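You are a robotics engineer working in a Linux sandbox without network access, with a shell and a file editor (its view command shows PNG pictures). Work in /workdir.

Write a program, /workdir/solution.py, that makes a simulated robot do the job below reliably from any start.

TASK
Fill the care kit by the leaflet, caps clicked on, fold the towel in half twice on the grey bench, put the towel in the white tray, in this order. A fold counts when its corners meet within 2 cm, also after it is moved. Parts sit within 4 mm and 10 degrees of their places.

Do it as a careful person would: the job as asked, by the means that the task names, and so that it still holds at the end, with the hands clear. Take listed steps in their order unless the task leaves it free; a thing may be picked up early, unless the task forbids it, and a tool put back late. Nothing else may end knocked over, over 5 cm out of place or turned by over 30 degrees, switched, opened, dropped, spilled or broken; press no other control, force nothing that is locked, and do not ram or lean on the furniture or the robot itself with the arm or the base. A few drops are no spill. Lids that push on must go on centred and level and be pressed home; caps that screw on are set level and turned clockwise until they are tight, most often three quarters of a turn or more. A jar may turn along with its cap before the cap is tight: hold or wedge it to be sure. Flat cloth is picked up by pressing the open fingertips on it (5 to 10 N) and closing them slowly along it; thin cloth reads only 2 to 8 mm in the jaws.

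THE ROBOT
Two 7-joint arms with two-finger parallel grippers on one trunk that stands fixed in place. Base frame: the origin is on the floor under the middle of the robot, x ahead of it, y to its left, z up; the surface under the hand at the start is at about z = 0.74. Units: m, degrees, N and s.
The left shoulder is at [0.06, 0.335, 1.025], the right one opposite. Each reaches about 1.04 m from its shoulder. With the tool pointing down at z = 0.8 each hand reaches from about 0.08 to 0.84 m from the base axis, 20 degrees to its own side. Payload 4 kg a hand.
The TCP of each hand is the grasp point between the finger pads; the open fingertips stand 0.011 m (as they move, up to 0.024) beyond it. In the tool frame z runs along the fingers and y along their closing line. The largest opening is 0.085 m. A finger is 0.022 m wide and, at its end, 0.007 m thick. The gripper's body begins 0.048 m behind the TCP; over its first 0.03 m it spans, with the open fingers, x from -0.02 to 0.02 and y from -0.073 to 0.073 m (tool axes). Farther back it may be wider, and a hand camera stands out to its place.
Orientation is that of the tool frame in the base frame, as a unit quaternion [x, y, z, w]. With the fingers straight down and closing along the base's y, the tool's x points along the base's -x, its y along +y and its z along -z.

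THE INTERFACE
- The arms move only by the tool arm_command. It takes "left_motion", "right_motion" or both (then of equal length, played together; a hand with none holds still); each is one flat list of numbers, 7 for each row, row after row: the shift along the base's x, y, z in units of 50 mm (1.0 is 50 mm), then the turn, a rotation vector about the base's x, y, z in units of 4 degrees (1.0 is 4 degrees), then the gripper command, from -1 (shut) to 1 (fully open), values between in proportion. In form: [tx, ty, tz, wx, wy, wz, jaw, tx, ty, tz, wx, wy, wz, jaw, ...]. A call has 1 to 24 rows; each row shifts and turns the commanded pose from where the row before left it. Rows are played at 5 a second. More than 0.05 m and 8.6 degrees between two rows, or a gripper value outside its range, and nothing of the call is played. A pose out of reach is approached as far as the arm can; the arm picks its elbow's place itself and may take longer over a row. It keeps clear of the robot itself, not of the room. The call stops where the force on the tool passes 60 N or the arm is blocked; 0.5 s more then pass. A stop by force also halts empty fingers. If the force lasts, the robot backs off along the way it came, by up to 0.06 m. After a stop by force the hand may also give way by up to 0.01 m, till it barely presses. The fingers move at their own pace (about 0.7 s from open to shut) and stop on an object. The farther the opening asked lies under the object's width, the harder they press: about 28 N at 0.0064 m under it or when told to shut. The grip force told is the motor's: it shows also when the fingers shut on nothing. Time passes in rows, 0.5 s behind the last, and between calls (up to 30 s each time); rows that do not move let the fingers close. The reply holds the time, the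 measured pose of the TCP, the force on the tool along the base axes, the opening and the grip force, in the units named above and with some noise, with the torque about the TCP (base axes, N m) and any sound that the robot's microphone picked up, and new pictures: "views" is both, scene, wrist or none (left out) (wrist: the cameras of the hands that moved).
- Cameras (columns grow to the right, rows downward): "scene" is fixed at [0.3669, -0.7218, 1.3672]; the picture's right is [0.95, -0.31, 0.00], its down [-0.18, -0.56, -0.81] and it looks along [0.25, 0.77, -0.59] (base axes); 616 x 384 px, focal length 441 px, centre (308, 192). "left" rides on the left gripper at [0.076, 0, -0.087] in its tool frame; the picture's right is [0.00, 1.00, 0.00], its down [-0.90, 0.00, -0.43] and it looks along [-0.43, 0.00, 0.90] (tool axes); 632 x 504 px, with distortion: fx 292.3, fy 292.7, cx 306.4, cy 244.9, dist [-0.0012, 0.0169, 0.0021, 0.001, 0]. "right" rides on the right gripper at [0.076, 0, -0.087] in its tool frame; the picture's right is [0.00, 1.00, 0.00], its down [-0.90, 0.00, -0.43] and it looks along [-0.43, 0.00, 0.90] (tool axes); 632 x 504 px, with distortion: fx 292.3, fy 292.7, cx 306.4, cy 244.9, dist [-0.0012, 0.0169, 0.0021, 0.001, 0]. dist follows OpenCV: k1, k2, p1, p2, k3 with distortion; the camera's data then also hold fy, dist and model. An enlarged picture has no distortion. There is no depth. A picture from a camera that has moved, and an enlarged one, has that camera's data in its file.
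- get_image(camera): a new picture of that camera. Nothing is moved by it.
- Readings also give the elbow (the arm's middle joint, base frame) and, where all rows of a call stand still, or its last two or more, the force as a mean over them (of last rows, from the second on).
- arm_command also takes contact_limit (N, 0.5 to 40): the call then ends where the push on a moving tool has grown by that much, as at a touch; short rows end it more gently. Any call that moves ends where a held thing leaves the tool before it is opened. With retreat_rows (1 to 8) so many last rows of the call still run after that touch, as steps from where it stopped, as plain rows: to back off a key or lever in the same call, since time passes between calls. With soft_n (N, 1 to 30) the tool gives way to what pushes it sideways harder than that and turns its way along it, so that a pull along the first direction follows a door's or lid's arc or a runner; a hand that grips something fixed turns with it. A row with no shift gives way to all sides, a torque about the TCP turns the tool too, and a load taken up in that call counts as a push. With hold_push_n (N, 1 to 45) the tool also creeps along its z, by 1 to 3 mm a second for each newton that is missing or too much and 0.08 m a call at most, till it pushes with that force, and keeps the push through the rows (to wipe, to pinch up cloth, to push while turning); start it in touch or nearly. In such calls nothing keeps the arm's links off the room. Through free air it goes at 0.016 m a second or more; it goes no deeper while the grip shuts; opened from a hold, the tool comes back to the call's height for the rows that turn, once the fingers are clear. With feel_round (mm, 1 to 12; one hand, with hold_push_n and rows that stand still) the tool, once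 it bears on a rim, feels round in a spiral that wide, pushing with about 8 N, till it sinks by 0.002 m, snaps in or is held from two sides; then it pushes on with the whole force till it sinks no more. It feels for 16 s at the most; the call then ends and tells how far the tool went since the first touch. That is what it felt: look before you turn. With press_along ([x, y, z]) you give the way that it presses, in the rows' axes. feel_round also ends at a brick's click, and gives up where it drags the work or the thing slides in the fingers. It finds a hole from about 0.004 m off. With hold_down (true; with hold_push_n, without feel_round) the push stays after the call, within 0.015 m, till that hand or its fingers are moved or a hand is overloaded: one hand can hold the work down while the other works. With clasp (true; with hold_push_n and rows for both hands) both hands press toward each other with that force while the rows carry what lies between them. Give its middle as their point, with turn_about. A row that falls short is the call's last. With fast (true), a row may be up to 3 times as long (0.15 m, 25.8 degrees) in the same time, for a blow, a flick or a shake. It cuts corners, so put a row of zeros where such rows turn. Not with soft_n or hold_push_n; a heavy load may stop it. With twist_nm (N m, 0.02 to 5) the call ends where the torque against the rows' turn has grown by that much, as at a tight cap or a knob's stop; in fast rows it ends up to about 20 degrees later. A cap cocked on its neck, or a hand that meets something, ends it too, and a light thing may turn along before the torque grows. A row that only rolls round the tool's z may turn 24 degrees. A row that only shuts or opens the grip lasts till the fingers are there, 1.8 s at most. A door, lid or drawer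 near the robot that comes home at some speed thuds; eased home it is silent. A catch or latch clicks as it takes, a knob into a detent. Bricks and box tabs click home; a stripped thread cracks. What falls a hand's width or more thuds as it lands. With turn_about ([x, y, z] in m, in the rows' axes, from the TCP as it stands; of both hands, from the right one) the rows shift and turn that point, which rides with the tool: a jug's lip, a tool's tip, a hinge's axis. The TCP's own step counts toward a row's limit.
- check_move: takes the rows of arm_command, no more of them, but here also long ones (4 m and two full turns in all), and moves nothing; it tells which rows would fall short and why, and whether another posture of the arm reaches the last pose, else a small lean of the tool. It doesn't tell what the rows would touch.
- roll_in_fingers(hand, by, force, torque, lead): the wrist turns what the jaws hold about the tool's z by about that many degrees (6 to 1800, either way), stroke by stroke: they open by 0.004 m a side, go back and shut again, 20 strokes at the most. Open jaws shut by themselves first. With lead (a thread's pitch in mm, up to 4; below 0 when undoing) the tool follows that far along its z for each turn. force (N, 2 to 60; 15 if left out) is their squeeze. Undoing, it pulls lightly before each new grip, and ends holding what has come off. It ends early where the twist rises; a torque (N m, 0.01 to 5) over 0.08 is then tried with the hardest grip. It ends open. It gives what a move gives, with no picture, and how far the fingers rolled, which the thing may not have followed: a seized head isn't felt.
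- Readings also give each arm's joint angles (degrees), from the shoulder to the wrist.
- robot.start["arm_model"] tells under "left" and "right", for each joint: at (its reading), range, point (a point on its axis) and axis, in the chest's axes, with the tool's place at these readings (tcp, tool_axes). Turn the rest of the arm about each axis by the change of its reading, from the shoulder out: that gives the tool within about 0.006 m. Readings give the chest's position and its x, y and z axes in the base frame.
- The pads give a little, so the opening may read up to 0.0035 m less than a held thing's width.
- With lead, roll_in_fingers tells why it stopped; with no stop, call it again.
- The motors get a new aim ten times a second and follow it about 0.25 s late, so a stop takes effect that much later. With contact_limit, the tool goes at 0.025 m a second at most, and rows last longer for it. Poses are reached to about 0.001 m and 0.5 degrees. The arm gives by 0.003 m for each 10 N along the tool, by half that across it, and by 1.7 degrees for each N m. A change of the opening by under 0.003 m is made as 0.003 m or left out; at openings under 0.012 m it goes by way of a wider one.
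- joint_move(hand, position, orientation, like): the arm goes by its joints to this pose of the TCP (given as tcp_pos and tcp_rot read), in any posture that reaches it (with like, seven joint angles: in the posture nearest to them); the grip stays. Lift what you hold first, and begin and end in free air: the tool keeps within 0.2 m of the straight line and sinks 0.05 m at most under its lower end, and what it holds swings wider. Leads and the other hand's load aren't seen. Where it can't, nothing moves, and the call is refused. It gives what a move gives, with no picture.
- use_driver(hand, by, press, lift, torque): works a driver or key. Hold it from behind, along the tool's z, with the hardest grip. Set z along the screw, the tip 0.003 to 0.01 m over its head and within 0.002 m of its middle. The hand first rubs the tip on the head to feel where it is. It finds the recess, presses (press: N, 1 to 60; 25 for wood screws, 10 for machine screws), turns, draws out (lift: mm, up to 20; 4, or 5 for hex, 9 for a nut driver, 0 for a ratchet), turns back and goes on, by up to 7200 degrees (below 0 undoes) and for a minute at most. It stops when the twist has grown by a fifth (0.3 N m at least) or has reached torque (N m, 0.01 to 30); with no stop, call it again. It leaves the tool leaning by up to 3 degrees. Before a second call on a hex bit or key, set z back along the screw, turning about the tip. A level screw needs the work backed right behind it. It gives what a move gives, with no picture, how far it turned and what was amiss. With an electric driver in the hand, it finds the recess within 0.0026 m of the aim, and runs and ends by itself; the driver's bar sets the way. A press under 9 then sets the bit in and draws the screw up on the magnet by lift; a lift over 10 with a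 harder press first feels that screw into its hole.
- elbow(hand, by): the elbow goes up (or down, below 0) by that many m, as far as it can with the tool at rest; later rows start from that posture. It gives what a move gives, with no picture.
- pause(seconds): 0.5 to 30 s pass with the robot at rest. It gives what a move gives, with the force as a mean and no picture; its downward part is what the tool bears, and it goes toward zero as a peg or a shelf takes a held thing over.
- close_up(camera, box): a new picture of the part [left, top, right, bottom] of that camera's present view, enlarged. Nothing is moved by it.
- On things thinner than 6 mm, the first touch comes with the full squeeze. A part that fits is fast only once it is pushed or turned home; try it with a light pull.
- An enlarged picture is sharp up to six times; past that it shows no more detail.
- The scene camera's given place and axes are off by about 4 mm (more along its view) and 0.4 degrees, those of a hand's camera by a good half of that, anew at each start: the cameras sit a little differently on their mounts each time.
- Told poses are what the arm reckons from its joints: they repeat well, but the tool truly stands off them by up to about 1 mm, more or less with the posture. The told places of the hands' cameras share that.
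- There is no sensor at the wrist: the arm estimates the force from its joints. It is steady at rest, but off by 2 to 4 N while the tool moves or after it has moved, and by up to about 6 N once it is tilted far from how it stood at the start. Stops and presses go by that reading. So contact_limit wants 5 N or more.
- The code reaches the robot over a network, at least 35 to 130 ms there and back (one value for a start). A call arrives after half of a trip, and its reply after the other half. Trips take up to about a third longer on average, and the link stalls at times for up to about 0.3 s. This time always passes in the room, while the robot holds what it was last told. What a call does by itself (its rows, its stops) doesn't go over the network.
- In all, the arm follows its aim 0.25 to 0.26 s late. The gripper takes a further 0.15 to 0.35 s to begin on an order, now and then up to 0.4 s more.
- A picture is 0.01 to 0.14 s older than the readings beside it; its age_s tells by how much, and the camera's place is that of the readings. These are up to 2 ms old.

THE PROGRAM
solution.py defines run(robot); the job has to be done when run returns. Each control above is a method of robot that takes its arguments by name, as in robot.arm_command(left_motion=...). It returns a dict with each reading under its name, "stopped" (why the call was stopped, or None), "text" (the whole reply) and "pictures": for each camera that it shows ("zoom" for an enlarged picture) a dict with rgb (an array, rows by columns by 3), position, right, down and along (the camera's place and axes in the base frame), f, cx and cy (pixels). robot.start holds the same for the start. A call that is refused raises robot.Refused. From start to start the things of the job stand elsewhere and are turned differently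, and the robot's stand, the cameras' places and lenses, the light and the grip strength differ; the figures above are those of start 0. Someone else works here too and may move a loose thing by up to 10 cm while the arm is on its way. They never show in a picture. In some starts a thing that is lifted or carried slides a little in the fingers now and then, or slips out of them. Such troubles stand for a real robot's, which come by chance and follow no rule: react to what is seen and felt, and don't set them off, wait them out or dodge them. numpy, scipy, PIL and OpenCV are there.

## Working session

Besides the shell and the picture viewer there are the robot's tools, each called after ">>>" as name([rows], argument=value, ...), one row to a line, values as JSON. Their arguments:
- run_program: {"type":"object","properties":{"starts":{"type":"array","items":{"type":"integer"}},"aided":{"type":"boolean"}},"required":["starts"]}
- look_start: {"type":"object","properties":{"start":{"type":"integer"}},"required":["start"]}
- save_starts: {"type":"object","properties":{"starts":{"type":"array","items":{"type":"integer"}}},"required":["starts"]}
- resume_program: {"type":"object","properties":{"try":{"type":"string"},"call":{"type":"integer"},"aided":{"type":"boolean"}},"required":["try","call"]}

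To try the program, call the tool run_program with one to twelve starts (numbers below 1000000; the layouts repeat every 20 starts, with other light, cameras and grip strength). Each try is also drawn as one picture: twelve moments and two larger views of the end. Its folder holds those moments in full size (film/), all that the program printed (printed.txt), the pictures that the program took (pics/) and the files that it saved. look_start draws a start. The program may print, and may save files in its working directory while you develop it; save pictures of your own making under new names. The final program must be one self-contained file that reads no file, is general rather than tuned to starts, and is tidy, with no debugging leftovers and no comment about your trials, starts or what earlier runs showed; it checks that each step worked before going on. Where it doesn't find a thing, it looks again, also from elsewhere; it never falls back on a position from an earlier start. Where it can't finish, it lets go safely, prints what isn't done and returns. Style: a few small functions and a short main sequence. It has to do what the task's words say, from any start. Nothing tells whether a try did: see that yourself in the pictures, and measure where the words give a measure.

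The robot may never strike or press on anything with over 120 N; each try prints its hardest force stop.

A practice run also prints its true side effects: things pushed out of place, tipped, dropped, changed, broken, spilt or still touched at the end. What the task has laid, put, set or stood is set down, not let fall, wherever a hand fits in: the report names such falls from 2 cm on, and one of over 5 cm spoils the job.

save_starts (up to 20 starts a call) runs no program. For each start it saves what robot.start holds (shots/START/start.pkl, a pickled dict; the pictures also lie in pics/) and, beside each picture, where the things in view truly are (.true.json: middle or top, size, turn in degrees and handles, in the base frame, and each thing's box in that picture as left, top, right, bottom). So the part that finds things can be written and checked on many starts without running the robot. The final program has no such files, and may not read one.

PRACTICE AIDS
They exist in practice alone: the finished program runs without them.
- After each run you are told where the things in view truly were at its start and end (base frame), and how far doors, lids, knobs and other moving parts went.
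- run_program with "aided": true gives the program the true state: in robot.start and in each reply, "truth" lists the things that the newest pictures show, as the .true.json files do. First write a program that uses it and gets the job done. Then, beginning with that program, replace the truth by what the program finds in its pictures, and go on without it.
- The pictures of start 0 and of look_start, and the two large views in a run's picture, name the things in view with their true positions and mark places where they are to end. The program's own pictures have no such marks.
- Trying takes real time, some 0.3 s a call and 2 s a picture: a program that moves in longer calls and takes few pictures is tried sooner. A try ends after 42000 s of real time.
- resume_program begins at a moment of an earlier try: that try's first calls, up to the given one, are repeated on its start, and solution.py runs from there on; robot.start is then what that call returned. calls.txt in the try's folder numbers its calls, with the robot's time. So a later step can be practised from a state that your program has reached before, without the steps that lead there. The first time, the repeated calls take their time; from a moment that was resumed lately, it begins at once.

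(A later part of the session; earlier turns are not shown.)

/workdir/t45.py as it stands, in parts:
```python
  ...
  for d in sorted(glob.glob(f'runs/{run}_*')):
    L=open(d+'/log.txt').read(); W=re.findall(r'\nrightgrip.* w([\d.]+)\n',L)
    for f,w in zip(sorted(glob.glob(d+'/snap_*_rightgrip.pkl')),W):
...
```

```bash
cd /workdir; sed -n '76,140p' /tmp/l343.txt | cut -c1-170; sed -n '/KIT done/,$p' runs/077_start343/log.txt | grep -v "^option" | sed -n '122,175p' | cut -c1-170; cat z2.py; ls runs/077_start343/snap*
```

```text
held       t441.6 real1526 stop=None |l [0.426, 0.324, 0.799] F[1.0, -1.5, 3.4] w2.0 |r [0.423, 0.047, 0.797] F[-0.8, -0.3, -1.7] w1.6
      [[394, 51, 60], [416, 300, 50], [684, 275, 1], [596, -5, 4]] 0.85 0.8
lifted     t445.8 real1552 stop=None |l [0.432, 0.282, 1.074] F[0.6, -3.2, 1.9] w2.0 |r [0.432, -0.0, 1.073] F[-1.8, -0.1, -2.6] w1.6
      [[432, 16, 357], [439, 254, 329], [438, 277, 55], [447, -14, 64]] 0.13 1.097
span 0.252
drawn      t456.1 real1605 stop=None |l [0.644, 0.286, 0.809] F[1.4, -2.7, 4.2] w2.0 |r [0.644, -0.006, 0.808] F[-0.2, 0.6, -2.2] w1.6
      [[650, 10, 90], [651, 256, 63], [414, 284, 5], [406, -8, 1]] 0.83 0.83
arc        t459.1 real1623 stop=None |l [0.533, 0.289, 0.851] F[1.6, -2.6, 3.4] w2.0 |r [0.538, -0.002, 0.85] F[0.2, -0.1, -2.0] w1.6
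      [[529, 14, 131], [535, 260, 107], [425, 283, 5], [422, -8, 1]] 0.58 0.871
   near err [([0, 0], 'z', 5, 'gap', 3), ([4, -2], 'z', 1, 'gap', 0)] 293
arc        t461.6 real1640 stop=None |l [0.481, 0.284, 0.824] F[1.5, -1.7, 2.5] w2.0 |r [0.488, -0.005, 0.824] F[-0.6, -0.3, -3.5] w1.6
      [[468, 5, 97], [477, 258, 79], [425, 283, 5], [422, -8, 1]] 0.55 0.837
   near err [([0, -1], 'z', 5, 'gap', 3), ([3, -1], 'z', 1, 'gap', 0)] 291
landed     t464.2 real1660 stop=None |l [0.452, 0.282, 0.769] F[2.3, -1.7, 5.4] w2.0 |r [0.46, -0.005, 0.769] F[-0.4, -1.2, -0.6] w1.6
      [[437, 1, 36], [444, 259, 21], [425, 283, 5], [422, -8, 1]] 0.52 0.776
off        t472.9 real1700 stop=None |l [0.451, 0.311, 0.859] F[0.6, -2.9, 1.8] w17.5 |r [0.46, -0.034, 0.858] F[-0.3, -1.2, -2.8] w17.5
      [[426, -11, 11], [436, 276, 16], [425, 283, 5], [422, -8, 1]] 0.53 0.756
untwist right [-41.2, 71.3, -104.2, 117.8, -123.7, -49.1, 105.6]
   now [-32.7, 24.0, -7.4, 80.9, 3.1, 75.0, 50.2] 482.8
FOLD1      t485.1 real1712 stop=None |l [0.396, 0.14, 1.094] F[1.7, 0.7, 3.3] w85.0 |r [0.481, -0.55, 1.02] F[0.4, 0.3, -1.7] w85.0
      [[426, -11, 11], [436, 276, 16], [425, 283, 5], [422, -8, 1]] 0.53 0.756
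find       t488.3 real1715 stop=None |l [0.449, 0.21, 0.892] F[1.2, -0.2, 0.9] w85.0 |r [0.481, -0.55, 1.02] F[-0.3, 1.1, -0.9] w85.0
      [[426, -11, 11], [436, 276, 16], [425, 283, 5], [422, -8, 1]] 0.53 0.756
slid       t495.6 real1736 stop=None |l [0.487, 0.291, 0.834] F[-0.1, -0.2, 0.0] w85.0 |r [0.481, -0.55, 1.02] F[-0.5, 1.5, -1.1] w85.0
      [[431, 38, 11], [434, 329, 8], [427, 333, -7], [427, 40, 1]] 0.51 0.756
find       t496.8 real1739 stop=None |l [0.447, 0.25, 0.893] F[2.0, 1.1, 0.8] w85.0 |r [0.481, -0.55, 1.02] F[-0.2, 0.9, -0.7] w85.0
      [[431, 38, 11], [434, 329, 8], [427, 333, -7], [427, 40, 1]] 0.51 0.756
   edge -0.001 overhang 0.022 0.022
find       t498.7 real1742 stop=None |l [0.446, 0.019, 0.892] F[0.9, 0.3, 0.1] w85.0 |r [0.481, -0.55, 1.02] F[-1.0, 0.6, -0.6] w85.0
      [[431, 38, 11], [434, 329, 8], [427, 333, -7], [427, 40, 1]] 0.51 0.756
   stack err [[-4, -1], [0, -3]]
under      t507.5 real1755 stop=None |l [0.484, 0.316, 0.784] F[0.3, -2.2, 3.5] w79.2 |r [0.481, -0.55, 1.02] F[-0.8, 0.8, -1.0] w85.0
      [[431, 38, 11], [437, 327, 16], [427, 335, 4], [427, 40, 1]] 0.51 0.756
gripped    t512.1 real1782 stop=None |l [0.485, 0.337, 0.75] F[0.6, -3.1, 8.0] w2.7 |r [0.481, -0.55, 1.02] F[-0.9, 1.0, -1.0] w85.0
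      [[431, 39, 11], [437, 328, 15], [428, 335, 5], [427, 41, 1]] 0.51 0.755
    left off [[-46, 9, -18], [-55, -3, -22]] w 2.7
over       t520.1 real1836 stop=None |l [0.488, 0.041, 0.774] F[1.0, 3.9, 0.8] w2.3 |r [0.481, -0.55, 1.02] F[-1.1, 0.6, -1.2] w85.0
      [[429, 37, 11], [459, 53, 4], [433, 35, 24], [427, 41, 1]] 0.26 0.777
off        t524.1 real1856 stop=None |l [0.488, 0.012, 0.863] F[1.7, 1.6, 0.4] w17.9 |r [0.481, -0.55, 1.02] F[-1.3, 0.8, -0.9] w85.0
      [[429, 37, 11], [459, 53, 4], [437, 35, 9], [427, 41, 1]] 0.27 0.765
find       t528.1 real1860 stop=None |l [0.503, 0.067, 0.953] F[0.1, -0.5, 1.4] w85.0 |r [0.481, -0.55, 1.02] F[-0.3, 0.4, -1.2] w85.0
      [[429, 37, 11], [459, 53, 4], [437, 35, 9], [427, 41, 1]] 0.27 0.765
FOLD2      t528.1 real1860 stop=None |l [0.503, 0.067, 0.953] F[0.1, -0.5, 1.4] w85.0 |r [0.481, -0.55, 1.02] F[-0.3, 0.4, -1.2] w85.0
      [[429, 37, 11], [459, 53, 4], [437, 35, 9], [427, 41, 1]] 0.27 0.765
  tray [-0.5  0.2  0. ] 0.89
off        t524.1 real1856 stop=None |l [0.488, 0.012, 0.863] F[1.7, 1.6, 0.4] w17.9 |r [0.481, -0.55, 1.02] F[-1.3, 0.8, -0.9] w85.0
      [[429, 37, 11], [459, 53, 4], [437, 35, 9], [427, 41, 1]] 0.27 0.765
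find       t528.1 real1860 stop=None |l [0.503, 0.067, 0.953] F[0.1, -0.5, 1.4] w85.0 |r [0.481, -0.55, 1.02] F[-0.3, 0.4, -1.2] w85.0
      [[429, 37, 11], [459, 53, 4], [437, 35, 9], [427, 41, 1]] 0.27 0.765
FOLD2      t528.1 real1860 stop=None |l [0.503, 0.067, 0.953] F[0.1, -0.5, 1.4] w85.0 |r [0.481, -0.55, 1.02] F[-0.3, 0.4, -1.2] w85.0
      [[429, 37, 11], [459, 53, 4], [437, 35, 9], [427, 41, 1]] 0.27 0.765
   corner [([427.0, 34.0], 101, 0.53)]
   neat [158.0, 161.0] 0.0227 0.892
  tray [-0.5  0.2  0. ] 0.89
slid       t541.7 real1918 stop=None |l [0.485, 0.26, 0.837] F[0.8, 0.2, 2.2] w85.0 |r [0.48, -0.55, 1.019] F[-0.5, -1.6, -0.4] w85.0
      [[429, 342, 6], [441, 309, 4], [427, 335, 9], [434, 329, -24]] 0.26 0.765
find       t543.5 real1920 stop=None |l [0.437, 0.313, 0.952] F[-0.4, -0.2, 0.3] w85.0 |r [0.481, -0.55, 1.019] F[-0.3, -1.2, -0.2] w85.0
      [[429, 342, 6], [441, 309, 4], [427, 335, 9], [434, 329, -24]] 0.26 0.765
   edge 0.0 overhang 0.035 0.031
under      t552.3 real1937 stop=None |l [0.478, 0.315, 0.783] F[-0.3, -1.9, 4.2] w78.0 |r [0.48, -0.55, 1.02] F[0.0, 0.8, -1.3] w85.0
      [[428, 341, 10], [441, 309, 4], [429, 335, 9], [436, 343, -4]] 0.27 0.765
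gripped    t557.2 real1975 stop=None |l [0.478, 0.337, 0.751] F[0.5, -4.4, 8.6] w4.3 |r [0.48, -0.55, 1.02] F[0.1, 1.2, -1.5] w85.0
      [[429, 343, 10], [443, 312, 4], [431, 339, 20], [436, 344, -2]] 0.27 0.768
    left off [[-47, -1, -31], [-33, 3, 0], [-45, 10, -30], [-40, -12, -28]] w 4.3
offered    t570.7 real2101 stop=None |l [0.471, 0.087, 1.015] F[1.3, 1.3, 0.3] w3.9 |r [0.468, -0.028, 0.967] F[-1.5, -2.1, -2.8] w69.8
      [[461, 40, 272], [465, 50, 257], [482, 40, 270], [450, 48, 272]] 0.08 1.024
combed     t575.6 real2153 stop=None |l [0.471, 0.087, 1.015] F[1.0, 1.4, -0.2] w3.9 |r [0.469, 0.043, 0.993] F[-1.6, -1.5, -3.4] w16.4
      [[465, 41, 274], [465, 51, 263], [475, 40, 275], [459, 45, 277]] 0.07 1.023
    right off [[-20, -1, -29], [-8, -1, -17], [-20, -2, -29], [-23, 0, -26]] w 4.7
both       t580.2 real2204 stop=None |l [0.47, 0.105, 1.059] F[-3.1, -1.0, 1.1] w3.9 |r [0.47, 0.058, 1.071] F[2.6, 0.0, -1.6] w4.7
      [[470, 70, 349], [470, 70, 333], [471, 70, 350], [469, 75, 350]] 0.09 1.09
passed     t584.4 real2240 stop=None |l [0.471, 0.252, 1.152] F[0.9, -2.2, 2.0] w30.0 |r [0.469, 0.058, 1.071] F[-0.6, 0.2, -2.8] w4.7
      [[468, 71, 349], [469, 71, 333], [469, 71, 350], [467, 75, 349]] 0.09 1.09
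way -14 [48.0, 46.0, 45.0, 46.0, 47.0, 48.0]
overtray   t589.8 real2289 stop=None |l [0.471, 0.252, 1.152] F[0.7, -2.6, 2.4] w30.0 |r [0.615, -0.438, 1.035] F[-0.1, -0.2, -2.4] w4.7
      [[605, -430, 312], [610, -428, 297], [606, -429, 314], [603, -426, 312]] 0.1 1.054
laid       t596.0 real2349 stop=None |l [0.471, 0.252, 1.152] F[1.0, -1.7, 2.3] w30.0 |r [0.445, -0.522, 0.773] F[-0.9, -0.9, -0.4] w4.7
      [[423, -520, 35], [438, -514, 28], [422, -518, 36], [422, -517, 32]] 0.26 0.78
off        t600.3 real2376 stop=None |l [0.471, 0.252, 1.152] F[0.7, -1.5, 2.6] w30.0 |r [0.436, -0.556, 0.872] F[-1.0, -0.3, -1.0] w17.9
      [[419, -533, 12], [437, -521, 8], [421, -524, 11], [420, -532, 5]] 0.27 0.775
END        t603.1 real2380 stop=None |l [0.471, 0.252, 1.152] F[0.6, -1.7, 2.0] w30.0 |r [0.471, -0.461, 0.95] F[0.5, 1.1, -1.0] w85.0
      [[419, -533, 12], [437, -521, 8], [421, -524, 11], [420, -532, 5]] 0.27 0.775
   neat [158.0, 163.0] 0.0231 0.893
in tray [[-81, -84], [-66, -68], [-81, -74], [-80, -82]]
"""z2.py ncols width  RUN_start:tag:cam[:w] ...  (tag may be regex; cam scene/left/right; w = wide picture)"""
import sys,glob,pickle,re,numpy as np,cv2
from sol import project
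cols,W=int(sys.argv[1]),int(sys.argv[2]); tiles=[]
for a in sys.argv[3:]:
    run,tag,cams,*w=a.split(':')
    r,ss=run.split('_')
    for s in ss.split(','):
      for f in sorted(glob.glob(f'runs/{r}_start{s}/snap_*.pkl')):
        name=f.split('snap_')[-1][:-4]
        if not re.fullmatch(r'(\d+_)?('+tag+')(_\\w+)?',name): continue
        d=pickle.load(open(f,'rb'))
        for cam in cams.split(','):
            p=d['wide' if w else 'zoom'].get(cam)
            if p is None: continue
            im=p['rgb'][:,:,::-1].copy(); k=W/im.shape[1]; im=cv2.resize(im,(W,int(W*0.8)),interpolation=cv2.INTER_AREA); ky=im.shape[0]/p['rgb'].shape[0]
            for j,(u,v) in enumerate(project(p,d['corners'])):
                if abs(u)<5000 and abs(v)<5000: cv2.circle(im,(int(u*k),int(v*ky)),2,[(0,0,255),(0,255,0),(255,0,0),(255,0,255)][j],-1)
            cv2.putText(im,f'{s} {name} {cam[0]}',(3,12),0,0.42,(0,0,0),3); cv2.putText(im,f'{s} {name} {cam[0]}',(3,12),0,0.42,(255,255,255),1)
            tiles.append(im)
while len(tiles)%cols: tiles.append(tiles[0]*0)
cv2.imwrite('viz/a.png',np.vstack([np.hstack(tiles[i:i+cols]) for i in range(0,len(tiles),cols)]))
print(len(tiles))
runs/077_start343/snap_00_look.pkl
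runs/077_start343/snap_01_lifted.pkl
runs/077_start343/snap_02_look.pkl
runs/077_start343/snap_03_find.pkl
runs/077_start343/snap_04_rightgrip.pkl
runs/077_start343/snap_05_find.pkl
runs/077_start343/snap_06_find.pkl
runs/077_start343/snap_07_gripped.pkl
runs/077_start343/snap_08_lifted.pkl
runs/077_start343/snap_09_off.pkl
runs/077_start343/snap_10_look.pkl
runs/077_start343/snap_11_find.pkl
runs/077_start343/snap_12_rightgrip.pkl
runs/077_start343/snap_13_find.pkl
runs/077_start343/snap_14_find.pkl
runs/077_start343/snap_15_gripped.pkl
runs/077_start343/snap_16_lifted.pkl
runs/077_start343/snap_17_arc.pkl
runs/077_start343/snap_18_arc.pkl
runs/077_start343/snap_19_off.pkl
runs/077_start343/snap_20_FOLD1.pkl
runs/077_start343/snap_21_find.pkl
runs/077_start343/snap_22_find.pkl
runs/077_start343/snap_23_find.pkl
runs/077_start343/snap_24_gripped.pkl
runs/077_start343/snap_25_over.pkl
runs/077_start343/snap_26_off.pkl
runs/077_start343/snap_27_find.pkl
runs/077_start343/snap_28_FOLD2.pkl
runs/077_start343/snap_29_find.pkl
runs/077_start343/snap_30_gripped.pkl
runs/077_start343/snap_31_offered.pkl
runs/077_start343/snap_32_combed.pkl
runs/077_start343/snap_33_passed.pkl
runs/077_start343/snap_34_laid.pkl
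runs/077_start343/snap_35_off.pkl
runs/077_start343/snap_36_END.pkl
```

```bash
cd /workdir; python3 z2.py 4 480 '077_343:02_look|09_off|10_look|13_find|14_find|15_gripped|18_arc|20_FOLD1|21_find|22_find|28_FOLD2|36_END:left,right:w' 
```

```text
16
```

View /workdir/viz/a.png

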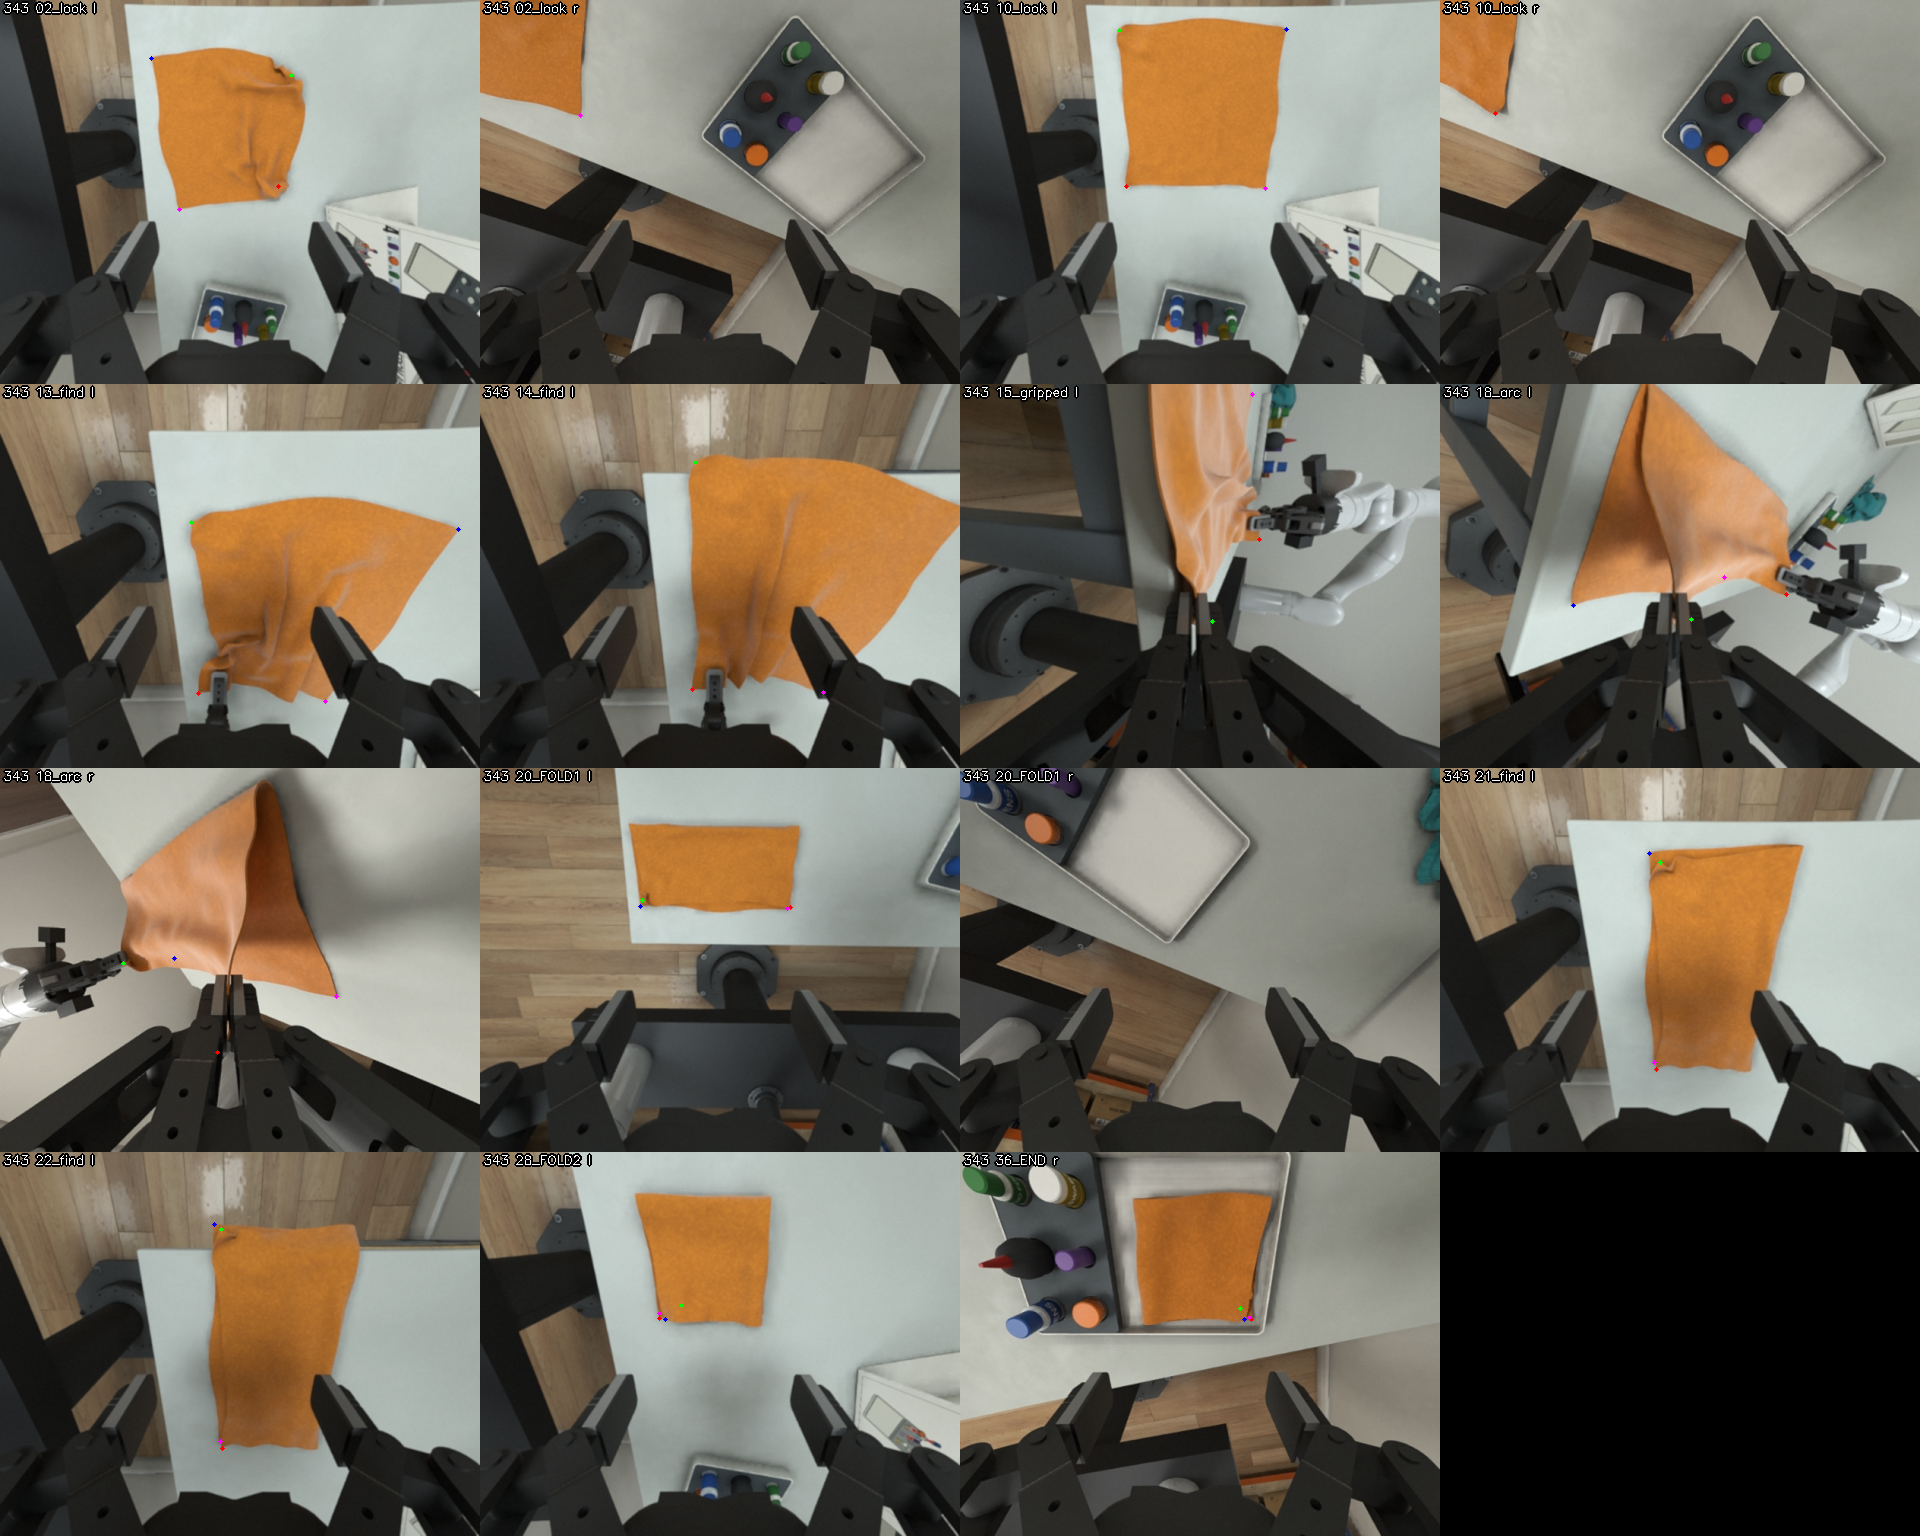

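```bash
cd /workdir; sed -n 1,75p src/c_towel.py
```

```text
# ---------------------------------------------------------------- the towel

TOWEL_SIDE = 0.297
PLY = 0.0012
PRESS = 9.0
BITE = 0.044
TILT, FLAT = 45.0, 72.0
AHEAD, DEPTH = 0.024, 0.022
FLAPS = {"clean": 0.07, "creased": 0.082, "missed": 0.092}
CLEAR_OF_EDGE = ((0.05, 0.09, 40), (0.065, 0.03, FLAT), (0.055, -0.04, 90))
WEDGE = ((0.004, -0.04, 100), (0.004, -0.024, 100), (0.011, -0.014, 100), (0.011, -0.006, 100), (0.003, 0.0, 100), (0.003, 0.001, FLAT))
SHORT_WEDGE = ((0.004, -0.04, 100), (0.004, -0.016, 100), (0.006, -0.008, 100), (0.003, 0.0, 100), (0.003, 0.009, 80), (-0.007, 0.009, FLAT))
PEEL = ((0.04, 0.03, 40), (0.12, 0.04, 0), (0.25, 0.042, -35), (0.63, 0.042, -40),
        (0.8, 0.038, -40), (0.95, 0.03, -40), (1.0, 0.018, -40), (1.0, 0.014, -40))
LIFT = ((0.0, 0.02, FLAT, 0), (0.1, 0.08, 45, 0), (0.35, 0.17, 12, 15), (0.6, 0.23, -4, 50), (1.0, 0.25, -10, 90))
LAY = ((1.0, 1.8, 1.0), (1.0, 1.0, 1.0), (0.7, 0.8, 0.85), (0.4, 0.58, 0.55), (0.15, 0.3, 0.2), (0.0, 0.0, 0.0))
SWERVE = {0: -4.0, 90: 4.0, -90: -2.0}
LAY_TILTS = ((48, 45), (45, 37), (43, 29), (41, 21), (42, 45), (36, 42))
OUT_OF_TRAY = (0.045, 0.01, 9.0)
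STACK_GRIP = (0.015, 0.032)
THICKNESS = {1: (0.0008, 0.00225), 2: (0.0021, 0.006), 4: (0.0034, 0.008)}
X, Y = np.eye(2)

# How the left hand takes so many layers over the bench's left edge: how far from their corner,
# with what overhang in each try, and with the towel at what angle.
EdgeGrip = collections.namedtuple("EdgeGrip", "layers ahead overhangs angle")
CLEAN = EdgeGrip(1, 0.031, (0.027, 0.017, 0.027), 0.0)
CREASED = EdgeGrip(1, 0.03, (0.017, 0.027, 0.014), 0.0)
STRIP = EdgeGrip(2, 0.058, (0.027, 0.031, 0.035), 0.0)
SQUARE = EdgeGrip(4, 0.049, (0.031, 0.031, 0.031), -8.0)


class Spoilt(Exception):
    """The towel is not held or does not lie as it should."""


def bench_edges(corner, camera):
    """The bench's front and left edges, from the corner where they meet; from outside, its side would confuse."""
    x, y = to_frame(corner, camera)
    run = np.linspace(0.01, 0.4, 60)
    return [(0, -s, BENCH_Z, 1, 0) for s in run[:60 if x > 0 else 1]] + [(s, 0, BENCH_Z, 0, -1) for s in run[:60 if y < 0 else 1]]


def find_bench(picture):
    """The bench's front left corner as a frame, or None."""
    plan = Plan((0.4, 0.3), 0.45, 0.004, BENCH_Z)
    red, _, blue = np.moveaxis(plan.draw(picture, balanced(picture), 1e-3), -1, 0)
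    grey = np.clip((blue - 0.45) / 0.25, 0, 1) * np.clip((1.15 - red / blue) / 0.1, 0, 1)
    clear = ndimage.minimum_filter(in_view(picture, project(picture, plan.points)), 7)
    front, left = [clear * sign * ndimage.gaussian_filter(grey, 1.0, order=order) for sign, order in ((1, (1, 0)), (-1, (0, 1)))]
    strength = np.minimum(ndimage.uniform_filter1d(front, 31, axis=1, origin=15), ndimage.uniform_filter1d(left, 31, axis=0, origin=-15))
    return np.r_[plan.place(np.unravel_index(strength.argmax(), strength.shape)), 0.0] if strength.max() > 0.15 else None


def warmth(picture, white=None):
    rgb = balanced(picture, white)
    return np.log(rgb[..., 0] / rgb[..., 2])


def sight_ends(picture):
    """Where the lines of sight of an enlarged picture meet the level of the bench."""
    v, u = np.indices(picture["rgb"].shape[:2])[..., None] + 0.5
    sight = picture["f"] * picture["along"] + (u - picture["cx"]) * picture["right"] + (v - picture["cy"]) * picture["down"]
    return picture["position"] + sight * (BENCH_Z - picture["position"][2]) / np.minimum(sight[..., 2:], -1.0)


def lowest_point(picture, mask, place, reach):
    """The lowest pixel of a picture's mask within reach of a place, or None."""
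    scale = picture["f"] / np.linalg.norm(place - picture["position"])
    labels = ndimage.label(mask, np.ones((3, 3)))[0]
    pixels = np.argwhere((labels > 0) & (np.bincount(labels.ravel())[labels] > 300))[:, ::-1] + 0.5
    pixels = pixels[np.linalg.norm(pixels - project(picture, place), axis=1) < reach * scale]
    if not len(pixels):
```

```bash
cd /workdir; cat > lg.py <<'E'
"""lg.py RUN START [from to]: compact towel log"""
import sys,re
L=open(f'runs/{sys.argv[1]}_start{sys.argv[2]}/log.txt').read().split('\n')
L=L[max([i for i,l in enumerate(L) if l.startswith('KIT done')],default=0):]
out=[];i=0;last=None
while i<len(L):
    l=L[i]
    if ' real' in l and i+1<len(L) and L[i+1].strip().startswith('[['):
        tag=l.split(' t')[0].strip() if not l.startswith('look') else ' '.join(l.split()[:3]); t=re.search(r't(\d+)\.\d real',l).group(1)
        c=L[i+1].strip().split(']]')[0].replace(', ',',')+']]'; w=re.findall(r' w([\d.]+)',l)
        if c!=last or tag.startswith(('look','grip','right')): out.append(f'{tag} t{t} {c} w{w[0]},{w[1]}')
        last=c; i+=2; continue
    if not l.startswith(('option','   corner','   neat','untwist','   now','bench','  tray')): out.append(l.replace(', ',',').replace('.0,',',').replace('.0]',']')[:170])
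    i+=1
a,b=(int(x) for x in sys.argv[3:5]) if len(sys.argv)>3 else (0,999)
print('\n'.join(out[a:b]))
E
python3 lg.py 077 336 0 100
```

```text
KIT done 245.0
look area 0.0223 t266 [[728,-9,4],[707,91,1],[554,55,2],[591,-24,1]] w85.1,85.1
[([545,-33],95,0.39),([729,-29],121,0.07),([761,2],80,0.66),([710,127],57,0.01),([613,120],108,0.05),([585,111],123,0.0),([522,40],116,0.12)]
pressed t276 [[753,12,1],[703,89,1],[554,55,2],[591,-24,1]] w43.5,43.5
shut t279 [[741,47,26],[685,70,1],[553,56,1],[589,-26,1]] w6.4,2.4
lifted t284 [[457,64,321],[432,92,295],[419,133,46],[458,-20,124]] w3.5,2.4
span 0.153
drawn t297 [[658,45,68],[620,146,44],[380,202,2],[432,-10,1]] w3.5,2.4
look area 0.0585 t306 [[706,28,3],[638,151,1],[381,205,2],[433,-9,1]] w84.8,84.5
[([708,34],66,0.17),([660,191],96,0.63),([381,206],91,0.99)]
pressed t314 [[707,28,3],[644,152,1],[381,205,3],[433,-9,1]] w44.5,44.8
shut t318 [[713,16,3],[647,151,1],[386,172,11],[433,-9,1]] w4.0,4.0
lifted t323 [[475,-27,114],[434,2,287],[427,253,312],[420,179,54]] w3.5,3.5
span 0.252
drawn t334 [[467,-86,1],[626,-1,41],[621,267,66],[389,197,1]] w2.4,3.5
look area 0.0696 t343 [[469,-86,2],[642,1,1],[664,262,9],[390,196,1]] w83.2,83.2
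[([470,-84],72,0.29),([663,-24],98,0.21),([665,258],87,0.0),([642,270],99,0.0),([388,198],84,0.86)]
pressed t351 [[471,-88,1],[642,1,1],[664,262,9],[390,196,1]] w44.8,44.8
shut t354 [[505,-80,1],[644,2,1],[665,262,8],[424,205,3]] w7.2,3.5
lifted t359 [[426,-10,301],[431,7,49],[445,286,37],[427,276,302]] w2.4,2.9
span 0.269
drawn t369 [[620,-12,56],[373,6,1],[373,292,1],[621,287,56]] w2.4,2.9
look area 0.0848 t378 [[661,-11,15],[376,5,1],[377,293,1],[657,287,15]] w85.1,83.2
[([378,5],83,0.18),([663,-11],70,0.33),([660,287],99,0.82),([379,296],93,0.92)]
pressed t386 [[666,-9,13],[377,5,1],[376,294,2],[656,285,19]] w45.1,44.0
shut t389 [[676,9,12],[384,9,1],[392,252,14],[663,289,14]] w2.9,1.9
lifted t395 [[460,-12,57],[427,245,51],[429,252,312],[424,-14,279]] w2.9,1.9
span 0.239
drawn t405 [[371,-16,9],[389,277,1],[620,257,68],[625,-13,32]] w2.9,1.9
look area 0.0839 t414 [[368,-12,9],[393,278,1],[676,258,8],[660,-27,8]] w83.5,85.1
[([365,-14],74,0.53),([660,-32],80,0.69),([676,254],106,0.41),([395,279],82,0.2)]
flank t430 [[401,42,144],[367,231,1],[647,207,8],[566,-72,9]] w2.4,70.1
flank t432 [[401,42,143],[367,231,1],[647,207,8],[566,-72,9]] w2.4,70.1
   flank [-12,87,-19] 0.2
   tip err [-23,9,-94]
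flank t434 [[401,42,144],[367,231,1],[647,207,8],[566,-72,9]] w2.4,70.1
flank t435 [[401,42,143],[367,231,1],[647,207,8],[566,-72,9]] w2.4,70.1
   flank [-17,118,-42] 2.2
   tip err [-28,40,-117]
flank t437 [[401,42,144],[367,231,1],[647,207,8],[566,-72,9]] w2.4,70.1
flank t439 [[401,42,143],[367,231,1],[647,207,8],[566,-72,9]] w2.4,70.1
   flank [-14,88,-19] 0.0
   tip err [-25,9,-94]
Beginning anew: the right hand did not get the corner
look area 0.0710 t449 [[375,-57,13],[367,231,1],[647,208,9],[572,-71,9]] w85.1,82.9
[([371,-63],62,0.13),([571,-77],79,0.6),([647,204],104,0.57),([369,230],85,0.16)]
pressed t458 [[375,-57,13],[367,231,1],[647,210,5],[573,-71,6]] w44.5,44.5
shut t461 [[371,-52,15],[372,237,1],[607,215,13],[545,-61,4]] w2.9,7.2
lifted t466 [[392,0,33],[422,275,53],[427,271,312],[427,-3,303]] w2.9,2.4
span 0.255
drawn t476 [[368,1,9],[389,294,1],[621,284,68],[622,-5,58]] w2.9,2.4
look area 0.0792 t485 [[371,1,9],[392,294,1],[662,287,6],[655,-5,1]] w85.1,85.1
[([368,-0],75,0.56),([654,-8],80,0.77),([661,285],89,0.65),([395,295],82,0.21)]
flank t501 [[405,-50,49],[375,235,1],[654,220,6],[544,-53,4]] w2.9,70.4
   flank [-10,-28,-19] 0.1
   tip err [1,-1,0]
rightgrip t509 [[405,-52,50],[375,235,1],[654,220,6],[544,-53,4]] w2.9,1.9
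    right off [[-23,1,-23]] w 1.9
find t517 [[361,14,38],[375,234,1],[654,221,6],[552,-56,1]] w85.1,1.9
slid t525 [[399,58,38],[410,319,-23],[685,281,6],[590,2,1]] w85.1,1.9
   edge 0.0 overhang 0.021 0.021
under t535 [[399,58,38],[413,333,-5],[685,281,6],[590,2,1]] w79.2,1.9
gripped t540 [[399,58,38],[413,335,-4],[685,281,6],[590,2,1]] w1.9,1.9
    left off [[-16,-12,-20]] w 1.9
held t542 [[399,57,56],[413,337,46],[685,283,6],[592,3,1]] w1.9,1.9
lifted t546 [[428,12,351],[417,267,349],[449,300,71],[438,3,55]] w1.9,1.9
span 0.24
drawn t557 [[663,18,47],[652,257,49],[398,299,1],[392,0,5]] w1.9,1.9
off t561 [[686,-12,1],[685,269,13],[402,298,1],[392,-1,5]] w17.6,17.6
look area 0.0852 t566 [[686,-12,1],[685,269,13],[402,298,1],[392,-1,5]] w84.8,84.8
[([390,1],85,0.92),([684,-15],76,0.58),([690,271],87,0.63),([399,293],97,0.85)]
flank t582 [[562,-82,1],[663,190,13],[392,252,1],[445,-35,50]] w2.4,70.1
   flank [15,-17,-20] 0.0
   tip err [0,0,-2]
rightgrip t590 [[562,-82,1],[663,190,13],[392,252,1],[440,-35,50]] w2.4,1.9
    right off [[-22,3,-23]] w 1.9
find t598 [[570,-81,1],[663,190,13],[393,263,1],[384,14,36]] w84.8,1.9
slid t605 [[568,-22,1],[669,246,13],[399,330,-5],[400,46,37]] w84.8,1.9
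   edge -0.003 overhang 0.018 0.018
under t615 [[568,-22,1],[669,247,13],[402,322,13],[400,46,37]] w78.7,1.9
gripped t620 [[568,-22,1],[669,247,13],[401,327,17],[400,46,37]] w1.9,1.9
    left off [[-24,0,-25]] w 1.9
held t622 [[568,-22,1],[669,247,13],[401,322,58],[400,45,54]] w1.9,1.9
lifted t626 [[451,-18,58],[449,268,65],[428,265,354],[430,11,350]] w1.9,1.9
span 0.249
drawn t637 [[402,-16,4],[403,274,1],[640,270,89],[642,7,85]] w1.9,1.9
arc t640 [[420,-16,4],[418,274,1],[519,274,126],[527,9,124]] w1.9,1.9
   near err [([0,-4],'z',1,'gap',8),([0,1],'z',4,'gap',-8)] 285
arc t643 [[416,-16,4],[421,273,1],[452,265,91],[464,-8,89]] w1.9,1.9
   near err [([-2,-5],'z',1,'gap',6),([0,0],'z',4,'gap',-8)] 284
landed t645 [[415,-16,5],[424,276,1],[420,269,28],[432,-15,27]] w1.9,1.9
off t650 [[415,-17,3],[422,276,1],[412,270,13],[429,-23,7]] w17.9,17.6
slid t664 [[412,49,3],[429,319,-26],[412,339,-1],[426,44,7]] w85.1,84.8
   edge 0.0 overhang 0.028 0.028
   stack err [[-14,5],[0,0]]
under t676 [[412,49,3],[434,340,-9],[412,338,3],[426,44,7]] w79.2,84.8
gripped t681 [[412,49,3],[435,341,-8],[412,337,14],[426,44,7]] w2.4,84.8
    left off [[-34,-17,-24],[-57,5,-27]] w 2.4
over t688 [[412,48,4],[435,63,43],[418,43,16],[426,42,3]] w2.4,84.8
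off t693 [[412,48,2],[436,48,20],[418,42,9],[426,42,1]] w17.9,84.8
```

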